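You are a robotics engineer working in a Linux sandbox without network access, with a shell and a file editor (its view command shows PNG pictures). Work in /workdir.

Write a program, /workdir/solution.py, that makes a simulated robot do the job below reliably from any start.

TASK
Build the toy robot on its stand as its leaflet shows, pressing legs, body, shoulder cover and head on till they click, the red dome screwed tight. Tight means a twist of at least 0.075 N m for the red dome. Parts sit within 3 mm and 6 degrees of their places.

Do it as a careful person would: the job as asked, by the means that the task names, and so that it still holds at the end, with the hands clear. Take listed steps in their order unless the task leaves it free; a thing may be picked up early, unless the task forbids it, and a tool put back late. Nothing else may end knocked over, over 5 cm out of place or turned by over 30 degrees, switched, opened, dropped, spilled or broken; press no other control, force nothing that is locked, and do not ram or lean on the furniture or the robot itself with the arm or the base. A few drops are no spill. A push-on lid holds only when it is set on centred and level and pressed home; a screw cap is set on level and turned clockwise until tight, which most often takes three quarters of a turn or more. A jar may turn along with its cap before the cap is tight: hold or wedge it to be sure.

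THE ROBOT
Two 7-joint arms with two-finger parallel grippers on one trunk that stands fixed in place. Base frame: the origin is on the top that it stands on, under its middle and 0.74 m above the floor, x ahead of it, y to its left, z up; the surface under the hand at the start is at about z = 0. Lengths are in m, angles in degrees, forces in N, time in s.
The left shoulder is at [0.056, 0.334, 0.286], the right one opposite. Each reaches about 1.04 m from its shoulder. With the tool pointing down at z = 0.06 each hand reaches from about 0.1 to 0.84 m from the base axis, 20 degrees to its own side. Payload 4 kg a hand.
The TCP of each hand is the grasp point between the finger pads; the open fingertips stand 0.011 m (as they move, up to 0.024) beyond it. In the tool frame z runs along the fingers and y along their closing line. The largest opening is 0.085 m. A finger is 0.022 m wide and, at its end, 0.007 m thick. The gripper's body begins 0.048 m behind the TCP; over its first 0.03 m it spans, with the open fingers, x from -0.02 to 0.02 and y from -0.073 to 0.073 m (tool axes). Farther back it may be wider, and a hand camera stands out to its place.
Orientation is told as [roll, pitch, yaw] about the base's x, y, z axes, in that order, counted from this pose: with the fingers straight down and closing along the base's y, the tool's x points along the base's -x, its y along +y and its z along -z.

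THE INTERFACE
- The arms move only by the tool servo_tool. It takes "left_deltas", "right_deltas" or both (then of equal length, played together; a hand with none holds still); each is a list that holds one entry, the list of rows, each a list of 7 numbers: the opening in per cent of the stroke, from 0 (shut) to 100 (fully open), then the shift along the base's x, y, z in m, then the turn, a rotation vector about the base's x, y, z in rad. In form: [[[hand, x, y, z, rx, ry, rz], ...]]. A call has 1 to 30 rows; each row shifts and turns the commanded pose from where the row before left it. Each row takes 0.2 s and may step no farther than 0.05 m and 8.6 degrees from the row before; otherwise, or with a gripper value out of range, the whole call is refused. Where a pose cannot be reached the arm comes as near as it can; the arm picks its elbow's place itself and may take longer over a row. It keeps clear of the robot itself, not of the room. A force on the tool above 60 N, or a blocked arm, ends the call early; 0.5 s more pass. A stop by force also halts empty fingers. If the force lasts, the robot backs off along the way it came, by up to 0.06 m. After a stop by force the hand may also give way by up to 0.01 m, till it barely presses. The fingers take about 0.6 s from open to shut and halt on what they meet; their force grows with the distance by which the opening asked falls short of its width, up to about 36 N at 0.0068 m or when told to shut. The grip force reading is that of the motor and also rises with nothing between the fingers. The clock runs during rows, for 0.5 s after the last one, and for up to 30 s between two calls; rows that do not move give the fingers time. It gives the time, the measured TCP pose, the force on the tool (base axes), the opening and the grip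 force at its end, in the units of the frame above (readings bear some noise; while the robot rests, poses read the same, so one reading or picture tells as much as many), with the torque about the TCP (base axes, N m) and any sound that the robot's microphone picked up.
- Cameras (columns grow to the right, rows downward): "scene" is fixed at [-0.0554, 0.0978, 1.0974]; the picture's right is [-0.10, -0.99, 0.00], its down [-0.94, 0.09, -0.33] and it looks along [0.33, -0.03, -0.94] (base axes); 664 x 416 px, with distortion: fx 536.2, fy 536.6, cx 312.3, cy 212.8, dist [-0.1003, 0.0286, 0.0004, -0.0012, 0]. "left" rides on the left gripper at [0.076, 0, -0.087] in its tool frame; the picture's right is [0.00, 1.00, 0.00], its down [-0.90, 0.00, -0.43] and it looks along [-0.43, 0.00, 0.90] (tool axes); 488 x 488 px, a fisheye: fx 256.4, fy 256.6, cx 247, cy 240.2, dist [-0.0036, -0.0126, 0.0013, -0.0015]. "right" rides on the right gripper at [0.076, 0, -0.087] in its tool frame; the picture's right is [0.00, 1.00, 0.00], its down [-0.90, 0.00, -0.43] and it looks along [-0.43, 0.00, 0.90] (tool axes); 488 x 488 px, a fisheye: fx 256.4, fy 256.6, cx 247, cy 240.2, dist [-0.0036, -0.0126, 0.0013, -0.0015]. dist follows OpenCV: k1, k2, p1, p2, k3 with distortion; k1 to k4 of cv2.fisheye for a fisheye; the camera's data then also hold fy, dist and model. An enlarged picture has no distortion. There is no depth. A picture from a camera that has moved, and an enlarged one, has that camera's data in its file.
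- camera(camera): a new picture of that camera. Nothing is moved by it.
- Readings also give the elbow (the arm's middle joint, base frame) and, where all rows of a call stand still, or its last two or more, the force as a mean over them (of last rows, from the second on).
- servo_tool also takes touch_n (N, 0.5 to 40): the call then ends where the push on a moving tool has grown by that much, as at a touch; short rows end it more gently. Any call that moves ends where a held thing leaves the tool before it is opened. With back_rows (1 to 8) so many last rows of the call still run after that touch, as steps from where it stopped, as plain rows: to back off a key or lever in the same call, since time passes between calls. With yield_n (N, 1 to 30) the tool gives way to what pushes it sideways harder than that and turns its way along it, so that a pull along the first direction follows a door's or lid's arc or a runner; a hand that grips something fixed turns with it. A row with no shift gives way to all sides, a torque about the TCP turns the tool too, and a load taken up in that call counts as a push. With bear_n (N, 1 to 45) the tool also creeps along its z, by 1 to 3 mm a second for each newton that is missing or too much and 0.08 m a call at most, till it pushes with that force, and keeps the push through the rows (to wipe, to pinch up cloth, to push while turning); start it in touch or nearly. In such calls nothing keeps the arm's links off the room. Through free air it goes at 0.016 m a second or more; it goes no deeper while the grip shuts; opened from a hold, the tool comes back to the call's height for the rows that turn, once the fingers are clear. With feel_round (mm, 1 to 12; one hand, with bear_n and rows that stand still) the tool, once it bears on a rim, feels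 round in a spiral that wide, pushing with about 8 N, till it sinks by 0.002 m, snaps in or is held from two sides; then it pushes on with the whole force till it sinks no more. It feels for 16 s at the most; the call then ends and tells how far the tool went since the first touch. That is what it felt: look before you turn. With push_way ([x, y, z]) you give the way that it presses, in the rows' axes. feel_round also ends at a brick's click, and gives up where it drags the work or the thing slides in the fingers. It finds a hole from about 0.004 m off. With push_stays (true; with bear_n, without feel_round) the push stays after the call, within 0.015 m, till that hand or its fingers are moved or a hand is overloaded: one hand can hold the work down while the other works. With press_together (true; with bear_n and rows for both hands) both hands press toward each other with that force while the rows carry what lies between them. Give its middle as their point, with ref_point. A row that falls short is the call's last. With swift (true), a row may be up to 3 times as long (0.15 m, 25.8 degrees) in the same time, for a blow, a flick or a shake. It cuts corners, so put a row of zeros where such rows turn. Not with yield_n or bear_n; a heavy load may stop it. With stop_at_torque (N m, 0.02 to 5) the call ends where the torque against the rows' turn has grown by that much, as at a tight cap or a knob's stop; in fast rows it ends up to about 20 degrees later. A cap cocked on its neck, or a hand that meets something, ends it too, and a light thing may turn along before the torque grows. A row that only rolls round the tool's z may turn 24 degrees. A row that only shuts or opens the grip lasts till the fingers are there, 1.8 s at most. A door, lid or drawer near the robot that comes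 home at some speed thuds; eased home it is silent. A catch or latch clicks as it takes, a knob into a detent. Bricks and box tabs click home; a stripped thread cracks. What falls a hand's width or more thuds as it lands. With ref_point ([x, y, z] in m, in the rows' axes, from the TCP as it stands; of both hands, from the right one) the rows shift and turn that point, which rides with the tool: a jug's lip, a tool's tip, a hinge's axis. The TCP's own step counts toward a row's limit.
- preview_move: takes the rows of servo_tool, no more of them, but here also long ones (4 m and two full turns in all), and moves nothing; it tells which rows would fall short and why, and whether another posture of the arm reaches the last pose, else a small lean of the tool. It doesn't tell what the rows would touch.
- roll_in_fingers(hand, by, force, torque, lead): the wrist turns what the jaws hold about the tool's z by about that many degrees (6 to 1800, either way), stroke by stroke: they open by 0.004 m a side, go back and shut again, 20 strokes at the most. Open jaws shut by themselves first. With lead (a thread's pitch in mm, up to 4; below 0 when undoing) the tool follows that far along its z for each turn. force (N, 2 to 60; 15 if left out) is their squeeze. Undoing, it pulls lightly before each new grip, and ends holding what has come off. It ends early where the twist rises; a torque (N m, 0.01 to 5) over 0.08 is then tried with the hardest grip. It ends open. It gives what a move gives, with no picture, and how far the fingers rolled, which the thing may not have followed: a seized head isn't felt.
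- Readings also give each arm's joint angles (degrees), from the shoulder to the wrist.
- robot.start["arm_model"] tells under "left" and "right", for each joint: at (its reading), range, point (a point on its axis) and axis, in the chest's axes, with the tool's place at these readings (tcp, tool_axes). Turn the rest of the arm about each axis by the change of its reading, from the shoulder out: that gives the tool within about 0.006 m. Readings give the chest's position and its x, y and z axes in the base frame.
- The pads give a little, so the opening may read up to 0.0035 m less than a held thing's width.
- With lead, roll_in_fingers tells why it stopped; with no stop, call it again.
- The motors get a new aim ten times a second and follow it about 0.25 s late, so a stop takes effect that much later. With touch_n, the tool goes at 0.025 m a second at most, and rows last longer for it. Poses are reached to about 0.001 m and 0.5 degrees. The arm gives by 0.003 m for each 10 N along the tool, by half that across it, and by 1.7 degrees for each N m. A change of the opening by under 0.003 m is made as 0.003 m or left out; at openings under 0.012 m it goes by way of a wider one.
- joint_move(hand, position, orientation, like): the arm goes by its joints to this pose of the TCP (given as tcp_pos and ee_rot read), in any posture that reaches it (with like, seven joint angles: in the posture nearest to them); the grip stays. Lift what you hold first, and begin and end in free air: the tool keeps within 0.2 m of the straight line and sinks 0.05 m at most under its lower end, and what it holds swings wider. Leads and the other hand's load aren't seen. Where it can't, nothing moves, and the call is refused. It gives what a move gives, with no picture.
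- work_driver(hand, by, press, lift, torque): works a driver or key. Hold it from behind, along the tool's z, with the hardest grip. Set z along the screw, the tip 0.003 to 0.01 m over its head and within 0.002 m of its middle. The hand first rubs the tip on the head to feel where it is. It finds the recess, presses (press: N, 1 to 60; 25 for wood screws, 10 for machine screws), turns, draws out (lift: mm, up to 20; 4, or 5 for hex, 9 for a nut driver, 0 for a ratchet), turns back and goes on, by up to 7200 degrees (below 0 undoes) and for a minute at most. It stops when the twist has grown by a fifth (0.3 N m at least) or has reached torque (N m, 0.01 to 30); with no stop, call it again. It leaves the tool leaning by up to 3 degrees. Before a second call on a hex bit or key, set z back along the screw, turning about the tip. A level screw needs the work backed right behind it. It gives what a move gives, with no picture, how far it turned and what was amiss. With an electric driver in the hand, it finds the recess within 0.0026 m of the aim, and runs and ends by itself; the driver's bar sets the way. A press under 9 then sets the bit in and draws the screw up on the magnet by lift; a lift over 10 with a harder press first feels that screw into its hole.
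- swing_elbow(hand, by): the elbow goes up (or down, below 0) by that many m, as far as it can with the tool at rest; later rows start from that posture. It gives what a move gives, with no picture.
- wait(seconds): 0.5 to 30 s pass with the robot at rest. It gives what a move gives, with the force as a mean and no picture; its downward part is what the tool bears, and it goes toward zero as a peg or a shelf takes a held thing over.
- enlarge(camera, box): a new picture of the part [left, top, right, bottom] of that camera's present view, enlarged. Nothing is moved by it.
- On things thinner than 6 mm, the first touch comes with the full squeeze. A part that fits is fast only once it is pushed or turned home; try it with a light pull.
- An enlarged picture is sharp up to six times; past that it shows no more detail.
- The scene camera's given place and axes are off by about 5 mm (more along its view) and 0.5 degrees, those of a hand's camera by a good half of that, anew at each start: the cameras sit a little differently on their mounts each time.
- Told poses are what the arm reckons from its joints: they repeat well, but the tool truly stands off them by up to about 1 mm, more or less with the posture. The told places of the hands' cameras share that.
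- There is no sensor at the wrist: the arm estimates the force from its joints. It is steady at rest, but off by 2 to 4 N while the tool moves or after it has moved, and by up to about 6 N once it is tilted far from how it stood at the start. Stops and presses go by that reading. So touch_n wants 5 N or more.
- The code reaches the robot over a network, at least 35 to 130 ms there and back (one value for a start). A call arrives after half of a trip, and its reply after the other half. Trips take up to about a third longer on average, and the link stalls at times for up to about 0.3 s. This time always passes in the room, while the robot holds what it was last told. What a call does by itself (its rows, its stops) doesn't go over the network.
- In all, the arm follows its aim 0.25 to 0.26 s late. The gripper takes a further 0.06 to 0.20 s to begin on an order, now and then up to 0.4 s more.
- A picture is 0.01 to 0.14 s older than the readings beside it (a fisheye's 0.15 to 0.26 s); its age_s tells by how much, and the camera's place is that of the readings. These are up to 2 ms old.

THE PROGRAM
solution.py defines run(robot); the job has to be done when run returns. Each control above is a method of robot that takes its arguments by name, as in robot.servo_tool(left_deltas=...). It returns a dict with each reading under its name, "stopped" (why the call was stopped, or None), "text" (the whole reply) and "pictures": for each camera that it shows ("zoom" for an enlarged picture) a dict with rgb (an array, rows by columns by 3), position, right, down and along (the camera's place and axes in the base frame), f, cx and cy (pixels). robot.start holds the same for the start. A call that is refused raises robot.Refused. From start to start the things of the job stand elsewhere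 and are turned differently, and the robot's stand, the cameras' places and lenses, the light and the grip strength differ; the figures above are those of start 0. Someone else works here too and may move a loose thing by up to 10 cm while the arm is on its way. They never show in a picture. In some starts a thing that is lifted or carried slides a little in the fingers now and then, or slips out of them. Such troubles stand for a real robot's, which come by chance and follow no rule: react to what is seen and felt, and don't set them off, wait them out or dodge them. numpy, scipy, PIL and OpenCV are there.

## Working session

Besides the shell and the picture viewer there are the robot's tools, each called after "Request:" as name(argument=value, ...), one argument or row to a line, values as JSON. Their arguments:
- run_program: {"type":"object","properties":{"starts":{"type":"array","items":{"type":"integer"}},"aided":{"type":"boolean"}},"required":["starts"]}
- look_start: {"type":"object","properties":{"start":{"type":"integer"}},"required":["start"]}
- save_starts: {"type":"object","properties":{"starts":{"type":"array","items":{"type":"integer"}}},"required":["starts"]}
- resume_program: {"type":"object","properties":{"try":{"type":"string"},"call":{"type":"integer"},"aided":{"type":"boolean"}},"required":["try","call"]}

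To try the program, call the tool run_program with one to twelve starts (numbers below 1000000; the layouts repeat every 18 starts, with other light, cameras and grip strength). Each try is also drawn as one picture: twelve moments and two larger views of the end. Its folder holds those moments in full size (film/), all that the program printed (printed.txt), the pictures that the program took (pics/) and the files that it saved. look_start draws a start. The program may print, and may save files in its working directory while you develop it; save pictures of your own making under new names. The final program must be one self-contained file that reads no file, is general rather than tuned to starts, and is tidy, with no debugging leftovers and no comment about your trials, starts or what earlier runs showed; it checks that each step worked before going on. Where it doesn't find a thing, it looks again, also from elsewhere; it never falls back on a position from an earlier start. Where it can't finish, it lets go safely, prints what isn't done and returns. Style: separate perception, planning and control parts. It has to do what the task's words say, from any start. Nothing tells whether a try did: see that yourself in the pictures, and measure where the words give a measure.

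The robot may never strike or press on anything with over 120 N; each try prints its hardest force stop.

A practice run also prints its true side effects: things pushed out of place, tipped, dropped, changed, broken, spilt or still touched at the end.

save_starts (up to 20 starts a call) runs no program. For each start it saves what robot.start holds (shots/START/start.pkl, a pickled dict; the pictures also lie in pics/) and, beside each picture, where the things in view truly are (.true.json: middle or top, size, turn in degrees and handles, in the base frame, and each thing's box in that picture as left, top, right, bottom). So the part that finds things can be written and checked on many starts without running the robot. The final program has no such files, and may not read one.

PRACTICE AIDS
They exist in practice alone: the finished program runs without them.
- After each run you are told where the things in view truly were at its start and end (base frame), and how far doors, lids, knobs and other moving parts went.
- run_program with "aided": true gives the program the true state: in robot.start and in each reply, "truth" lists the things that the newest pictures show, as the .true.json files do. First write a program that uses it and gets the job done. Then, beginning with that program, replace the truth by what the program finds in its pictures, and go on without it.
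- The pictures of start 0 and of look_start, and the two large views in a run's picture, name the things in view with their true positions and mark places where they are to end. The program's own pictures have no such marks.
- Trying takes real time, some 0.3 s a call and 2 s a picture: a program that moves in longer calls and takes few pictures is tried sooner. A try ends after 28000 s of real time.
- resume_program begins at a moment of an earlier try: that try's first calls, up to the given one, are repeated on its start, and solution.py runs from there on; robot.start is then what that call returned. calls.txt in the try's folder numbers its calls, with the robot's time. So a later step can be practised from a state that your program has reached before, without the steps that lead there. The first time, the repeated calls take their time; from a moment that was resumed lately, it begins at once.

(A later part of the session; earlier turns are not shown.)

```bash
cd /workdir/dev && wc -l *.py && cat h_build.py
```

```text
   178 a_geometry.py
    98 b_models.py
   187 b_shapes.py
   200 c_fit.py
   446 c_search.py
    42 c_track.py
   258 d_kinematics.py
    91 devfit.py
    24 dv.py
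    80 e_grasps.py
   376 e_plan.py
   159 f_hand.py
    11 fake.py
   209 g_crew.py
   306 h_build.py
    45 lib0.py
    10 show.py
    14 t_cal.py
    28 t_detect.py
    19 t_diag.py
    19 t_fail.py
    22 t_hold.py
    13 t_miss.py
    20 t_pick.py
    35 t_plan.py
    15 t_view.py
    25 tri.py
    58 x_dev.py
    80 x_hooks.py
    40 x_survey.py
  3108 total


# ======================================================================================================================
# Control: taking, putting down and fitting one part
# ======================================================================================================================

TWIST, PRESS, CLICK = 0.12, 14.0, 30.0


class Slide(Setback):
    """The load has shifted so far in the fingers that its placing has to be planned anew."""


class Astray(Setback):
    """What a part is to be fitted to is not where it should be."""


class Fitter:
    """The handling of single parts; each move is checked by sight or touch."""

    def __init__(self, crew, scout):
        self.crew, self.scout, self.bench = crew, scout, crew.bench

    def grip(self, part, pick):
        """Goes to a part, makes sure that it is still there and closes the fingers on it."""
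        hand, width = self.crew.engage(pick.arm.side), grasps_of(part.shape).widths[pick.grasp]
        part.pose = pick.pose
        if not self.crew.travel(hand, pick.posture):
            raise Setback(f'there is no way to the {part.kind}')
        views = self.scout.side_views(hand, [part], part.middle) + [hand.look_at(part.hull)]
        found = refit(part, views, self.bench.others(part), belief(0.001, 0.7))
        hook('take', self, part, found, views, pick, width)
        if found.share < min(0.4, 0.7 * part.share) or apart(part.shape, found.pose, part.pose) > 0.006:
            raise Setback(f'the {part.kind} is no longer where it was')
        part.become(found)
        tool, start = part.pose @ pick.hold, hand.tool
        hand.opening = width + PLAY
        hand.settle(shifted(tool, -0.6 * STANDOFF * tool[:3, 2]))
        if not hand.glide(tool, 0.005, touch_n=8)['stopped']:
            hand.set_opening(0.0)
            note('gripped', hand.width, width, hand.reading('finger_force'))
            if max(width - 0.005, 0.0012) < hand.width < width + 0.002:
                return hand
            hand.set_opening(max(width, hand.width) + PLAY)
        hand.glide(start, 0.012)
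        raise Setback(f'the fingers did not get a proper hold of the {part.kind}')

    def take(self, part, pick):
        hand = self.grip(part, pick)
        hand.load, hand.hold = part, pick.hold
        if hand.glide(shifted(hand.tool, STANDOFF * EZ), 0.01)['stopped']:
            raise Setback(f'the {part.kind} did not come up')
        self.check_hold(hand)
        return hand

    def check_hold(self, hand, view=None, planned=None):
        """Sees how the load lies in the fingers, and whether that is still about as planned."""
        part, view = hand.load, view or hand.look_at(hand.load.hull)
        found = in_fingers(part, hand.tool, view, self.bench.others(part))
        hook('hold', self, hand, found, view)
        part.become(found)
        hand.hold = inverse(found.pose) @ hand.tool
        if planned is not None and apart(part.shape, found.pose, hand.tool @ inverse(planned)) > 0.005:
            raise Slide(f'the {part.kind} slid in the fingers')

    def let_go(self, hand):
        """Opens the fingers a little and draws the hand back."""
        hand.load = None
        hand.set_opening(min(hand.width + PLAY, STROKE))
        tool = hand.tool
        hand.glide(shifted(tool, -STANDOFF * tool[:3, 2]), 0.012)

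    def deliver(self, hand, itinerary, pick, aside=False):
        """Brings the load to the best place for it; gives the seat if that was one."""
        for _ in range(4):
            planned, placing = hand.hold, itinerary.placing(pick.arm, pick.grasp, hand.hold, hand.posture, aside=aside)
            if placing is None or not self.crew.travel(hand, placing.posture):
                raise Setback(f'the {hand.load.kind} cannot be put anywhere')
            hook('placing', self, hand, placing)
            hover = hand.tool
            try:
                self.check_hold(hand, planned=planned)
                (self.insert if placing.seat else self.put_down)(hand, placing, planned)
                return placing.seat
            except Setback as setback:
                note('setback', setback)
                hand.glide(shifted(hand.tool, (hover - hand.tool)[2, 3] * EZ), 0.01)
                if not (hand.load and isinstance(setback, Slide)):
                    raise
        raise Setback(f'the {hand.load.kind} keeps sliding')

    def put_down(self, hand, placing, planned):
        part, tool = hand.load, placing.pose @ hand.hold
        try:
            hand.settle(shifted(tool, 0.008 * EZ), touch_n=8)
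        except Setback:
            self.bench.clutter = Boxes.join([self.bench.clutter, part.shape.boxes.at(placing.pose)])
            raise
        self.check_hold(hand, planned=planned)
        reply = hand.glide(shifted(placing.pose @ hand.hold, -0.002 * EZ), 0.001, touch_n=5)
        note('put down', reply['stopped'], (hand.tool - tool)[:3, 3] / MM, hand.reading('contact_force'))
        self.let_go(hand)
        part.pose = placing.pose

    def insert(self, hand, placing, planned):
        """Measures the seat, feels the load into it and lets go."""
        part, seat = hand.load, placing.seat
        turned = inverse(seat.pose) @ placing.pose
        for _ in range(3):
            views = self.scout.side_views(hand, seat.hosts, seat.mouths.mean(0))
            self.measure(seat, part, views, belief((0.002, 0.002, 0.001), (1.0, 1.0, 2.0)), 0.003)
            hover = hand.tool
            if self.feel_in(hand, placing, turned, planned, views):
                break
            hand.glide(hover, 0.01)
        else:
            raise Setback(f'the {part.kind} does not go in')
        if part.kind == 'dome':
            self.screw(hand, seat)
        self.let_go(hand)
        part.pose = seat.pose @ turned

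    def measure(self, seat, part, views, prior, spread):
        """Brings the poses of a seat's hosts up to date."""
        for host in seat.hosts:
            found = refit(host, views, self.bench.others(host, part), prior, spread)
            hook('host', self, host, found, views)
            if len(views) > 1 and found.share < 0.25:
                raise Astray(f'the {host.kind} is not where it should be')
            if found.share > 0.25:
                host.become(found)

    def feel_in(self, hand, placing, turned, planned, views):
        """Lowers the load onto its seat, spot after spot with a new look each time; tells whether it went home."""
        part, seat, joint, doubt = hand.load, placing.seat, placing.seat.joint, None
        surroundings = Boxes.spanning((-0.04, 0.04, -0.04, 0.04, -0.02, 0.01)).corners()
        hand.settle(shifted(seat.pose @ turned @ hand.hold, (joint.entry + 0.005) * EZ), touch_n=10)
        for _ in range(9):
            view = hand.look_at(np.concatenate([part.hull, seat.mouths.mean(0) + surroundings]))
            self.check_hold(hand, view, planned)
            if doubt is None:
                self.measure(seat, part, views + [view], belief(0.001, 1.0), 0.001)
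                doubt = Doubt(unit(seat.mouths.mean(0) - view.eye))
            else:
                self.measure(seat, part, [view], belief((0.001, 0.001, 0.0001), 1.0), 0.002)
            home = seat.pose @ turned @ hand.hold
            tool = shifted(home, doubt.likeliest())
            hand.settle(shifted(tool, (joint.entry + 0.003) * EZ))
            above = (hand.tool - home)[:2, 3]
            reply = hand.glide(shifted(tool, (placing.drop or -0.003) * EZ), 0.001, touch_n=6)
            landing = (hand.tool - home)[:3, 3]
            note('probe', doubt.likeliest()[:2] / MM, above / MM, bool(reply['stopped']), landing / MM, 'entry', joint.entry / MM)
            if landing[2] < joint.entry - 0.003 and self.press_home(hand, home, placing):
                return True
            doubt.rule_out(landing)
            hand.glide(shifted(hand.tool, (joint.entry + 0.005 - (hand.tool - home)[2, 3]) * EZ), 0.005)
        return False

    def press_home(self, hand, home, placing):
        """Presses a load that has entered its seat till it clicks or is down; tells whether it got there."""
        def height():
            return (hand.tool - home)[2, 3] - placing.drop

        clicks = placing.seat.joint.clicks
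        if hand.load.kind == 'dome' or not (clicks or height() > 0.001):
            return True
        for force in (CLICK, 1.3 * CLICK) if clicks else (PRESS,):
            reply = hand.play(np.zeros((10, 6)), bear_n=force, push_way=[0, 0, -1])
            note('press', force, reply['stopped'], (hand.tool - home)[:3, 3] / MM, hand.reading('contact_force'))
            if 'snap' in str(reply.get('heard')):
                return True
        return height() < 0.003

    def screw(self, hand, seat):
        """Turns the dome down from straight above until the twist has twice shown it to be tight."""
        hand.load, tool, tight = None, hand.tool, 0
        hand.set_opening(hand.width + PLAY)
        tool = pose(align(tool[:3, 2], -EZ) @ tool[:3, :3], np.r_[seat.mouths[0, :2], tool[2, 3] - 0.002])
        for _ in range(6):
            hand.settle(pose(align(hand.tool[:3, 2], -EZ) @ hand.tool[:3, :3], tool[:3, 3]))
            reply = hand.call(hand.robot.roll_in_fingers, hand=hand.side, by=720, force=15, torque=TWIST, lead=1.0)
            note('screw', (hand.tool - tool)[:3, 3] / MM, reply['stopped'], reply.get('fingers rolled'), hand.width)
            hand.opening, tight = hand.width, tight + ('twist' in (reply['stopped'] or ''))
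            if tight == 2:
                return
        raise Setback('the dome does not come tight')


# ======================================================================================================================
# Control: the job, step by step
# ======================================================================================================================

class Builder:
    """Works through the leaflet and takes a step up again after a setback."""

    PATIENCE = 12

    def __init__(self, robot):
        self.bench = Bench()
        self.crew = Crew(robot, self.bench)
        self.scout = Scout(self.crew)
        self.fitter, self.fitted = Fitter(self.crew, self.scout), {kind: [] for kind in LEAFLET}
        self.handlings, self.astray = collections.Counter(), False

    def undone(self):
        return [kind for kind in LEAFLET if len(self.fitted[kind]) < COUNTS[kind]]

    def build(self):
        if not self.bench.things:
            self.scout.survey()
        self.fitted['stand'] = self.bench.of_kind('stand')
        while self.undone():
            kind = self.undone()[0]
            step = kind, len(self.fitted[kind])
            if self.handlings[step] > self.PATIENCE:
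                raise Setback(f'the {kind} could not be fitted')
            hook('step', self, kind)
            self.handlings[step] += 1
            try:
                if self.astray:
                    self.review()
                else:
                    self.advance(kind, self.handlings[step] - 1)
            except Setback as setback:
                print('Setback:', setback)
                self.astray |= isinstance(setback, Astray)

    def loose(self, kind):
        """The loose parts of a kind; one that has not been seen yet stands in as lost."""
        if len(self.bench.of_kind(kind)) < COUNTS[kind]:
            self.bench.things.append(Thing(kind, pose(p=(0.3, 0.2, -0.2)), 0.0))
        return [part for part in self.bench.of_kind(kind) if part not in self.fitted[kind]]

    def advance(self, kind, handled):
        """Brings a part of this kind to its seat, or to a place from which it can be gripped better."""
        crew, joint = self.crew, LEAFLET[kind]
        for part in self.loose(kind):
            if self.scout.examine(part):
                seats = [seat for seat in seats_on(kind, joint, self.fitted[joint.host])
                         if not seat.taken(kind, self.bench, part)]
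                itinerary = Itinerary(self.bench, list(crew.arms.values()), part, seats, REGRASP + handled)
                pick = itinerary.pick({side: hand.posture for side, hand in crew.hands.items()}, crew.active)
                if pick:
                    break
        else:
            raise Setback(f'no {kind} was found that can be gripped')
        self.bench.things.sort(key=lambda thing: thing is not part)
        hand = crew.hands[pick.arm.side]
        try:
            self.fitter.take(part, pick)
            seat = self.fitter.deliver(hand, itinerary, pick)
        finally:
            self.set_aside(hand, itinerary, pick)
        if seat in seats:
            self.check_seated(hand, part, seat)
            self.fitted[kind].append(part)

    def set_aside(self, hand, itinerary, pick):
        """Puts down what the hand still holds."""
        for _ in range(3):
            try:
                if hand.load:
                    hand.rest()
                    self.fitter.deliver(hand, itinerary, pick, aside=True)
            except Setback as setback:
                print('Setback:', setback)
        if hand.load:
            hand.glide(shifted(hand.tool, -hand.load.hull[:, 2].min() * EZ), 0.005, touch_n=5)
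            self.fitter.let_go(hand)

    def check_seated(self, hand, part, seat):
        views = self.scout.side_views(hand, [part], part.middle) + [hand.look_at(part.hull)]
        found = refit(part, views, self.bench.others(part), belief(0.002, 2.0), 0.004)
        hook('seated', self, part, found, views)
        if found.share > 0.25 and np.linalg.norm(found.middle - part.middle) < 0.004:
            part.become(found)
        elif not (seat.joint.clicks or part.kind == 'dome'):
            raise Setback(f'the {part.kind} does not sit in its place')
        part.pose = part.shape.likest(part.pose, seat.pose)

    def review(self):
        """Finds the stand again, with what is built on it."""
        stand, toy = self.fitted['stand'][0], [part for kind in LEAFLET for part in self.fitted[kind]]
        before, self.astray = stand.pose, False
        if not self.scout.examine(stand, toy):
            raise Astray('the stand was not found')
        for part in toy:
            part.pose = stand.pose @ inverse(before) @ part.pose

    def finish(self):
        """Takes the hands away and tells what is not done."""
        for hand in self.crew.hands.values():
            if hand.side == self.crew.active:
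                self.crew.park(hand)
        if self.undone():
            print('Not done:', ', '.join(self.undone()))


def run(robot):
    builder = Builder(robot)
    for stage in (builder.build, builder.finish):
        try:
            stage()
        except Setback as setback:
            print('Given up:', setback)
    hook('end', builder)
```

```bash
cd /workdir/dev && cat e_plan.py
```

```text
# ======================================================================================================================
# Planning: how a part gets from where it lies to its seat
# ======================================================================================================================

ROOM = Boxes.join([TABLE, WALL_AND_SHELF, SIDE_WALL, MAST])
PARKING = {'left': np.radians([-70, 21, 0, 81, 0, 78, -90]), 'right': np.radians([-42, 8, 0, 108, 0, 64, 48])}
VIEWING = (turn(EZ, np.arange(0.0, 360, 30))[:, None] @ turn(EX, np.array([0.0, -20, 20]))[:, None, None]
           @ turn(EY, np.array([0.0, -20, 20, -40]))[:, None, None, None]).reshape(-1, 3, 3) @ TOOL_DOWN
UNSEEN_HEIGHTS = ((0.0, 0.11), (0.49, 0.2), (0.54, 0.3))
STANDOFF, HOVER, REGRASP, DEAD_END = 0.07, 0.04, 2.2, 100.0


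class Bench:
    """What stands on the table, and the corners of the part of it that has been looked over."""

    def __init__(self):
        self.things, self.clutter = [], NOTHING
        self.low = self.high = np.zeros(2)

    def of_kind(self, kind):
        return [thing for thing in self.things if thing.kind == kind]

    def others(self, *without):
        return [thing for thing in self.things if thing not in without]

    def obstacles(self, *without):
        sides = [(-1.5, self.low[1] - 0.06), (self.high[1] + 0.06, 1.5)] if self.of_kind('leaflet') else [(-1.5, 1.5)]
        unseen = Boxes.spanning(*[(x, 0.7, *side, 0.0, z) for side in sides for x, z in UNSEEN_HEIGHTS])
        return Boxes.join([ROOM, unseen, self.clutter, boxes_of(self.others(*without))])

    def free_spots(self, part, count=24):
        """The level spots with the most room for a part."""
        spots = lattice((0.12, self.low[1] + 0.05), (0.46, self.high[1] - 0.05), 0.015).reshape(-1, 3)
        ring = 0.5 * part.shape.size * turn(EZ, np.arange(0.0, 360, 45)) @ EX
        heights = top_heights(spots[:, None] + ring, plates_of(self.things))
        spots = (spots + heights[:, :1] * EZ)[np.ptp(heights, axis=1) < MM]
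        room = Boxes.join([solids_of(self.others(part)), self.clutter]).distances(spots + 0.015 * EZ).min(1)
        worth = np.where(room > 0.5 * part.shape.size + 0.004, np.minimum(room, 0.08), -np.inf)
        worth, kept = worth - 0.03 * np.linalg.norm(spots - part.middle, axis=1), []
        while len(kept) < count and np.isfinite(worth).any():
            kept.append(spots[worth.argmax()])
            worth[np.linalg.norm(spots - kept[-1], axis=1) < 0.04] = -np.inf
        return np.reshape(kept, (-1, 3))


class Seat:
    """A place for a part on its hosts; a part that sits on two lies in line with them."""

    def __init__(self, joint, place, hosts):
        self.joint, self.place, self.hosts = joint, place, hosts

    @property
    def mouths(self):
        return np.array([carry(host.pose @ self.place, [self.joint.mouth])[0] for host in self.hosts])

    @property
    def pose(self):
        """The level pose straight under the mouths, which is the one to aim at even if the hosts lean."""
        mouths, across = self.mouths, (self.hosts[0].pose @ self.place)[:3, 0]
        if len(mouths) > 1:
            across = (mouths[1] - mouths[0]) * np.sign((mouths[1] - mouths[0]) @ across)
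        R = turn(EZ, heading(across))
        return pose(R, mouths.mean(0) - R @ self.joint.mouth)

    def taken(self, kind, bench, *without):
        """Whether a part of this kind sits there."""
        peg = carry(self.pose, [self.joint.peg])[0]
        return any(np.linalg.norm((carry(thing.pose, [self.joint.peg])[0] - peg)[:2]) < 0.006
                   for thing in bench.of_kind(kind) if thing not in without)


def seats_on(kind, joint, hosts):
    groups = [hosts] if kind == 'hip' else [[host] for host in hosts]
    return [Seat(joint, place, group) for group in groups for place in joint.places]


@functools.cache
def jaw_boxes(width):
    """The room that the fingers take as they close on a thing of this width."""
    wide = finger_boxes(width + PLAY)
    return Boxes.join([finger_boxes(width)[:2], wide[:4], wide[4:].grown(1.5 * MM)])


def penalty(gaps, least, ample):
    return np.where(gaps < least, np.inf, ramp(gaps, ample, least))


def hand_costs(tools, widths, obstacles, strict=1.0):
    """What it costs to have the hand at each tool pose, for its tilt and for tight room."""
    tilts, widths = slant(-tools[..., :3, 2]), np.broadcast_to(widths, tools.shape[:-2])
    costs = np.where((tilts < 95) & (tools[..., 2, 3] > 0), (tilts / 55) ** 2, np.inf)
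    for width in np.unique(widths):
        chosen = np.isfinite(costs) & (widths == width)
        costs[chosen] += penalty(jaw_boxes(width).at(tools[chosen]).gap(obstacles, 0.005), 0.0015 * strict, 0.005)
    chosen = np.isfinite(costs)
    costs[chosen] += penalty(PALM.at(tools[chosen]).gap(obstacles, 0.016), 0.002 + 0.004 * strict, 0.016)
    return costs


class Arm:
    """One arm as the planner sees it, with the other one parked."""

    def __init__(self, side, chains):
        other = next(name for name in chains if name != side)
        self.side, self.chain = side, chains[side]
        self.partner = chains[other].boxes(PARKING[other])

    def postures(self, tools, obstacles):
        """The postures that reach the tool poses with the arm clear: the index of the pose, the posture, its cost."""
        index, q, awkward = self.chain.postures(tools)
        costs = 1.5 * awkward + penalty(self.chain.room(q, Boxes.join([obstacles, self.partner])), 0.008, 0.03)
        costs += penalty(PALM.at(tools).gap(Boxes.join([self.partner, self.chain.column.grown(0.015)])), 0.005, 0.02)[index]
        keep = costs < 3.0
        return index[keep], q[keep], costs[keep]

    def costs(self, tools):
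        index, _, costs = self.postures(tools, ROOM)
        least = np.full(len(tools), np.inf)
        np.minimum.at(least, index, costs)
        return least

    def viewpoint(self, thing, bearing, distance, obstacles, others, near):
        """The cost and the posture for a good look down at a thing from about this bearing."""
        swing, steep, farther = (v.ravel() for v in np.meshgrid([0, -25, 25, -50, 50], [36, 24, 48, 10], [1, 1.3, 1.7]))
        sights = -turn(EZ, 1.0 * bearing + swing) @ turn(EY, 1.0 * steep) @ EZ
        eyes = thing.middle - sights * distance * farther[:, None]
        probes = thing.middle + 0.6 * (thing.hull - thing.middle)
        hidden = np.array([others.hide(probes[probes[:, 2] >= thing.middle[2]], eye).mean() for eye in eyes])
        seen = sights @ (VIEWING @ CAMERA_AXES)
        x, y = np.moveaxis(seen[..., :2] / np.maximum(seen[..., 2:], 0.01), -1, 0)
        costs = (np.abs(swing) / 30 + np.abs(steep - 36) / 18 + 2 * (farther - 1) + 4 * hidden
                 + slant(-VIEWING[:, None, :, 2]) / 50 + np.where((np.abs(x) < 0.3) & (-0.5 < y) & (y < 0.22), 0, np.inf))
        order = np.argsort(costs, axis=None)[:np.isfinite(costs).sum()]
        for batch in np.array_split(order, len(order) // 120):
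            turned, eye = np.unravel_index(batch, costs.shape)
            tools = pose(VIEWING[turned], eyes[eye] - VIEWING[turned] @ CAMERA_PLACE)
            clear = hand_boxes(STROKE).at(tools).gap(Boxes.join([obstacles, self.partner]), 0.03) > 0.022
            index, postures, awkward = self.postures(tools[clear], obstacles)
            totals = costs.ravel()[batch[clear][index]] + awkward + 0.25 * np.abs(postures - near).max(1)
            if (awkward < 1.2).any():
                return totals.min(), postures[totals.argmin()]
        return np.inf, None

    def entrance(self, tool, shifts, hand, obstacles, near):
        """The posture at the first shift of the tool pose, if the hand can go straight from that to each shift."""
        ways = [shifted(tool, np.linspace(0, 1, 8)[1:, None] * shift) for shift in shifts]
        if hand.at(np.concatenate(ways)).gap(Boxes.join([obstacles, self.partner, self.chain.column]), 0.002).min() < 0.0:
            return None
        _, postures, costs = self.postures(tool[None], obstacles)
        for q in postures[np.argsort(costs + 0.08 * np.abs(postures - near).sum(1))][:4]:
            paths = [self.chain.follow(q, way) for way in ways]
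            if all(path is not None and self.chain.room(path, obstacles).min() > 0.005 for path in paths):
                return paths[0][-1]
        return None


class Berth:
    """A pose in which a part is taken or left; `costs` rates it by arm, drop, likeness, grasp and half turn."""

    def __init__(self, shape, T, obstacles, arms, seat=None):
        self.shape, self.seat, self.onward, self.lies = shape, seat, DEAD_END, shape.likenesses()
        self.drops = np.linspace(0, seat.joint.drop, 1 + int(seat.joint.drop / 0.0066)) if seat else np.zeros(1)
        self.poses = shifted(T @ self.lies, self.drops[:, None, None] * EZ)
        grasps = grasps_of(shape)
        tools = self.poses[:, :, None, None] @ (grasps.tools[:, None] @ HALF_TURN)
        costs = hand_costs(tools, grasps.widths[:, None], obstacles)
        costs += self.surcharges(grasps.tools, grasps.centres, grasps.spreads)[..., None]
        widths = np.broadcast_to(grasps.widths[:, None], costs.shape)
        for rise in (0.015, 0.035, 0.06) if arms[0] else ():
            free = np.isfinite(costs)
            costs[free] += np.where(hand_costs(shifted(tools[free], rise * EZ), widths[free], obstacles, 0.0) < np.inf, 0, np.inf)
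        self.costs = np.array([costs + self.arm_costs(arm, tools, costs, grasps.groups) if arm else costs + 0.3
                               for arm in arms])

    def surcharges(self, holds, centres, spreads):
        """What a drop costs, and a hold that a push into the seat would twist; the dome is held from straight above."""
        poses = self.poses[:, :, None]
        if self.seat is None:
            return np.zeros(poses.shape[:2] + spreads.shape)
        R = poses[..., :3, :3]
        levers = (R @ centres[..., None] + poses[..., :3, 3:])[..., 0] - carry(self.seat.pose, [self.seat.joint.peg])
        twists = np.abs((np.cross(levers, EZ) * (R @ holds[:, :3, 1:2])[..., 0]).sum(-1))
        costs = 0.3 * twists / spreads + 50 * self.drops[:, None, None]
        if self.shape is SHAPES['dome']:
            costs += np.where((slant(-holds[:, :3, 2]) < 6) & (np.linalg.norm(holds[:, :2, 3], axis=1) < 0.002), 0, np.inf)
        return costs

    @staticmethod
    def arm_costs(arm, tools, costs, groups):
        """The arm's costs, worked out once for all holds that turn the tool alike."""
        _, likeness, grasp, half = np.indices(costs.shape, sparse=True)
        keys = np.broadcast_to((likeness * (groups.max() + 1) + groups[grasp]) * 2 + half, costs.shape)
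        order = np.argsort(costs, axis=None)[:np.isfinite(costs).sum()]
        used, first = np.unique(keys.ravel()[order], return_index=True)
        table = np.full(keys.max() + 1, np.inf)
        table[used] = arm.costs(tools.reshape(-1, 4, 4)[order[first]])
        return table[keys]

    @property
    def leaving(self):
        return self.costs.min((1, 2))

    @property
    def taking(self):
        return self.costs[:, 0].min(1) + grasps_of(self.shape).flaws[:, None]

    def strike(self, side, grasp, half, likeness=slice(None)):
        """Rules out a hold that has failed a closer check, and doubts those that turn the tool alike."""
        groups, costs = grasps_of(self.shape).groups, self.costs[side % len(self.costs)]
        costs[:, likeness, groups == groups[grasp], half] += 0.7
        costs[:, likeness, grasp, half] = np.inf


def grounded(shape, T):
    """The pose in which the shape, turned as in T, touches the table at the origin."""
    corners = shape.hull @ T[:3, :3].T
    return pose(T[:3, :3], -corners.mean(0) * (1 - EZ) - corners[:, 2].min() * EZ)


class Placing(NamedTuple):
    """Where to leave a part: the seat if any, its pose in that, how far above it is let go, the posture over it."""
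    seat: Seat
    lie: np.ndarray
    drop: float
    posture: np.ndarray = None

    @property
    def pose(self):
        return self.seat.pose @ self.lie if self.seat else self.lie


class Pick(NamedTuple):
    """How to take a part: its pose, the tool's pose in it, the posture from which the hand goes in, where it goes."""
    arm: Arm
    pose: np.ndarray
    grasp: int
    hold: np.ndarray
    posture: np.ndarray
    placing: Placing = None


class Itinerary:
    """The cheapest ways of a part to one of the seats, by way of a holder or the table where it needs another grip."""

    def __init__(self, bench, arms, part, seats, regrasp):
        self.bench, self.arms, self.part, self.grasps = bench, arms, part, grasps_of(part.shape)
        self.obstacles, self.regrasp, self.checks, shape = bench.obstacles(part), regrasp, 250, part.shape
        self.goals = [Berth(shape, seat.pose, self.obstacles, arms, seat) for seat in seats]
        holder = HOLDERS.get(part.kind)
        holders = seats_on(part.kind, holder, bench.of_kind(holder.host)) if holder else []
        self.stops = [Berth(shape, seat.pose, self.obstacles, arms, seat) for seat in holders
                      if not seat.taken(part.kind, bench, part) and self.fits(seat)]
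        self.stops += [Berth(shape, T, TABLE, [None]) for T, margin in shape.rests
                       if margin > 20 and (shape.turns or T[2, 2] > 0.99)]
        self.last_resort = Berth(shape, grounded(shape, part.pose), TABLE, [None])
        self.rate()

    def fits(self, seat):
        others = Boxes.join([boxes_of(self.bench.others(self.part, *seat.hosts)), self.bench.clutter])
        return self.part.shape.boxes.at(seat.pose).gap(others) > 0.002

    def rate(self):
        """Works out what remains to be paid after each stop, and with each arm, grasp and half turn."""
        berths, taking = self.goals + self.stops, [stop.taking for stop in self.stops]
        leaving = np.broadcast_arrays(*[berth.leaving for berth in berths], np.zeros((len(self.arms), 1, 1)))[:-1]
        onward = np.r_[np.zeros(len(self.goals)), np.full(len(self.stops), DEAD_END)]
        for _ in range(4):
            totals = leaving + onward[:, None, None, None]
            self.remaining, self.next = totals.min(0), totals.argmin(0)
            onward[len(self.goals):] = [min(self.regrasp + (each + self.remaining).min(), DEAD_END) for each in taking]
        for berth, value in zip(berths, onward):
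            berth.onward = value

    def pick(self, T, postures, active, bound=DEAD_END):
        """The best way to take the part from a pose that has been checked all the way to a seat, or None."""
        start, switching = Berth(self.part.shape, T, self.obstacles, self.arms), [arm.side != active for arm in self.arms]
        while self.checks > 0:
            totals = start.costs[:, 0] + (self.grasps.flaws[:, None] + self.remaining)[:, None]
            totals += 0.4 * np.reshape(switching, (-1, 1, 1, 1))
            if totals.min() > bound:
                break
            self.checks -= 1
            side, likeness, grasp, half = np.unravel_index(totals.argmin(), totals.shape)
            arm, T, hold = self.arms[side], start.poses[0, likeness], self.grasps.tools[grasp] @ HALF_TURN[half]
            tool, berth = T @ hold, (self.goals + self.stops)[self.next[side, grasp, half]]
            posture = arm.entrance(tool, [-STANDOFF * tool[:3, 2], STANDOFF * EZ], self.hand(grasp), self.obstacles,
                                   postures[arm.side])
            if posture is None:
                start.strike(side, grasp, half, likeness)
                continue
            pick = Pick(arm, T, grasp, hold, posture)
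            placing = next(self.placings(pick, [berth], 1.0), None)
            if placing and self.leads_on(pick, placing, berth, postures):
                return pick._replace(placing=placing)
            berth.strike(side, grasp, half)
            self.rate()
        return None

    def hand(self, grasp):
        return Boxes.join([jaw_boxes(self.grasps.widths[grasp]), PALM])

    def leads_on(self, pick, placing, berth, postures):
        """Whether the part can be carried to its placing and, if that is only a stop, be taken on from there."""
        arm, loaded = pick.arm, Boxes.join([self.hand(pick.grasp), self.part.shape.boxes.at(inverse(pick.hold))])
        router = Router(arm.chain, Boxes.join([self.obstacles, arm.partner]), loaded, [pick.posture, placing.posture])
        return router.route() and (berth in self.goals or self.pick(
            placing.pose, postures | {arm.side: placing.posture}, arm.side, berth.onward - self.regrasp + 2.0))

    def destination(self, pick, aside):
        """Where to bring the part as it is really held: as planned if that still goes; aside is on the table."""
        berths = [berth for berth in self.goals + self.stops if not (aside and berth.seat)]
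        planned = None if aside else self.checked(pick, pick.placing, 0.0)
        return planned or next(itertools.chain(self.placings(pick, berths, 0.0),
                                               self.placings(pick, [self.last_resort], 0.0)), None)

    def placings(self, pick, berths, strict):
        """The ways to leave the part in one of the berths, the best first."""
        grasps, grasp, hold, options = self.grasps, pick.grasp, pick.hold, []
        for berth in berths:
            costs = hand_costs(berth.poses @ hold, grasps.widths[grasp], self.obstacles if berth.seat else TABLE, strict)
            costs += berth.surcharges(hold[None], grasps.centres[[grasp]], grasps.spreads[[grasp]])[..., 0]
            if berth.seat:
                costs += pick.arm.costs((berth.poses @ hold).reshape(-1, 4, 4)).reshape(costs.shape)
            order = np.argsort(costs, axis=None)[:min(np.isfinite(costs).sum(), 4 if berth.seat else 1)]
            options += [(costs.flat[k] + berth.onward, berth, *np.unravel_index(k, costs.shape)) for k in order]
        for _, berth, drop, likeness in sorted(options, key=lambda option: option[0]):
            T = berth.poses[0, likeness]
            lies = [berth.lies[likeness]] if berth.seat else self.on_table(berth, T, pick.arm, grasp, hold, strict)
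            yield from filter(None, (self.checked(pick, Placing(berth.seat, lie, berth.drops[drop]), strict)
                                     for lie in lies))

    def checked(self, pick, placing, strict):
        """The placing with its posture if the hand can get in and out, else None."""
        tool, hand = shifted(placing.pose, placing.drop * EZ) @ pick.hold, self.hand(pick.grasp)
        rise = HOVER + (placing.seat.joint.entry - placing.drop if placing.seat else 0)
        posture = pick.arm.entrance(tool, [rise * EZ, -STANDOFF * tool[:3, 2]], hand.grown((strict - 1) * MM),
                                    self.obstacles, pick.posture)
        return None if posture is None else placing._replace(posture=posture)

    def on_table(self, berth, rest, arm, grasp, hold, strict):
        """Poses on free spots in which the part can be left so and then be taken with a better grip."""
        grasps = self.grasps
        moves = pose(turn(EZ, np.arange(0.0, 360, 30)), self.bench.free_spots(self.part)[:, None]).reshape(-1, 4, 4)
        costs = hand_costs(moves @ rest @ hold, grasps.widths[grasp], self.obstacles, strict)
        moves, costs = moves[np.argsort(costs)[:120]], np.sort(costs)[:120]
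        costs += arm.costs(moves @ rest @ hold)
        totals = berth.costs[:, 0] + (grasps.flaws[:, None] + self.remaining)[:, None]
        ceiling, onward = totals.min() + 2.0, np.full(len(moves), np.inf if strict else DEAD_END)
        for _ in range(6):
            side, likeness, then, half = best = np.unravel_index(totals.argmin(), totals.shape)
            if totals[best] < ceiling:
                tools = moves @ berth.poses[0, likeness] @ grasps.tools[then] @ HALF_TURN[half]
                onward = np.minimum(onward, hand_costs(tools, grasps.widths[then], self.obstacles)
                                    + self.arms[side].costs(tools) + totals[best] - berth.costs[0, 0][best[1:]])
            totals[side, :, grasps.groups == grasps.groups[then]] = np.inf
        order = np.argsort(costs + onward)[:4]
        return moves[order[np.isfinite(costs + onward)[order]]] @ rest


class Doubt:
    """The odds of where a hole lies about the place where it is seen; they spread most along the line of sight."""

    SPOTS = lattice((-0.005, -0.005), (0.0051, 0.0051), 0.0002)

    def __init__(self, sight):
        along = unit(sight * (1 - EZ))
        distances = np.hypot(self.SPOTS @ along / (0.9 * MM), self.SPOTS @ np.cross(EZ, along) / (0.5 * MM))
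        self.odds = (1 + distances ** 2 / 4) ** -3

    def likeliest(self):
        return self.SPOTS.reshape(-1, 3)[cv2.GaussianBlur(self.odds, (0, 0), 2.0).argmax()]

    def rule_out(self, spot):
        self.odds *= 0.08 + 0.92 * ramp(np.linalg.norm((self.SPOTS - spot)[..., :2], axis=-1), 0.35 * MM, 0.75 * MM)
```

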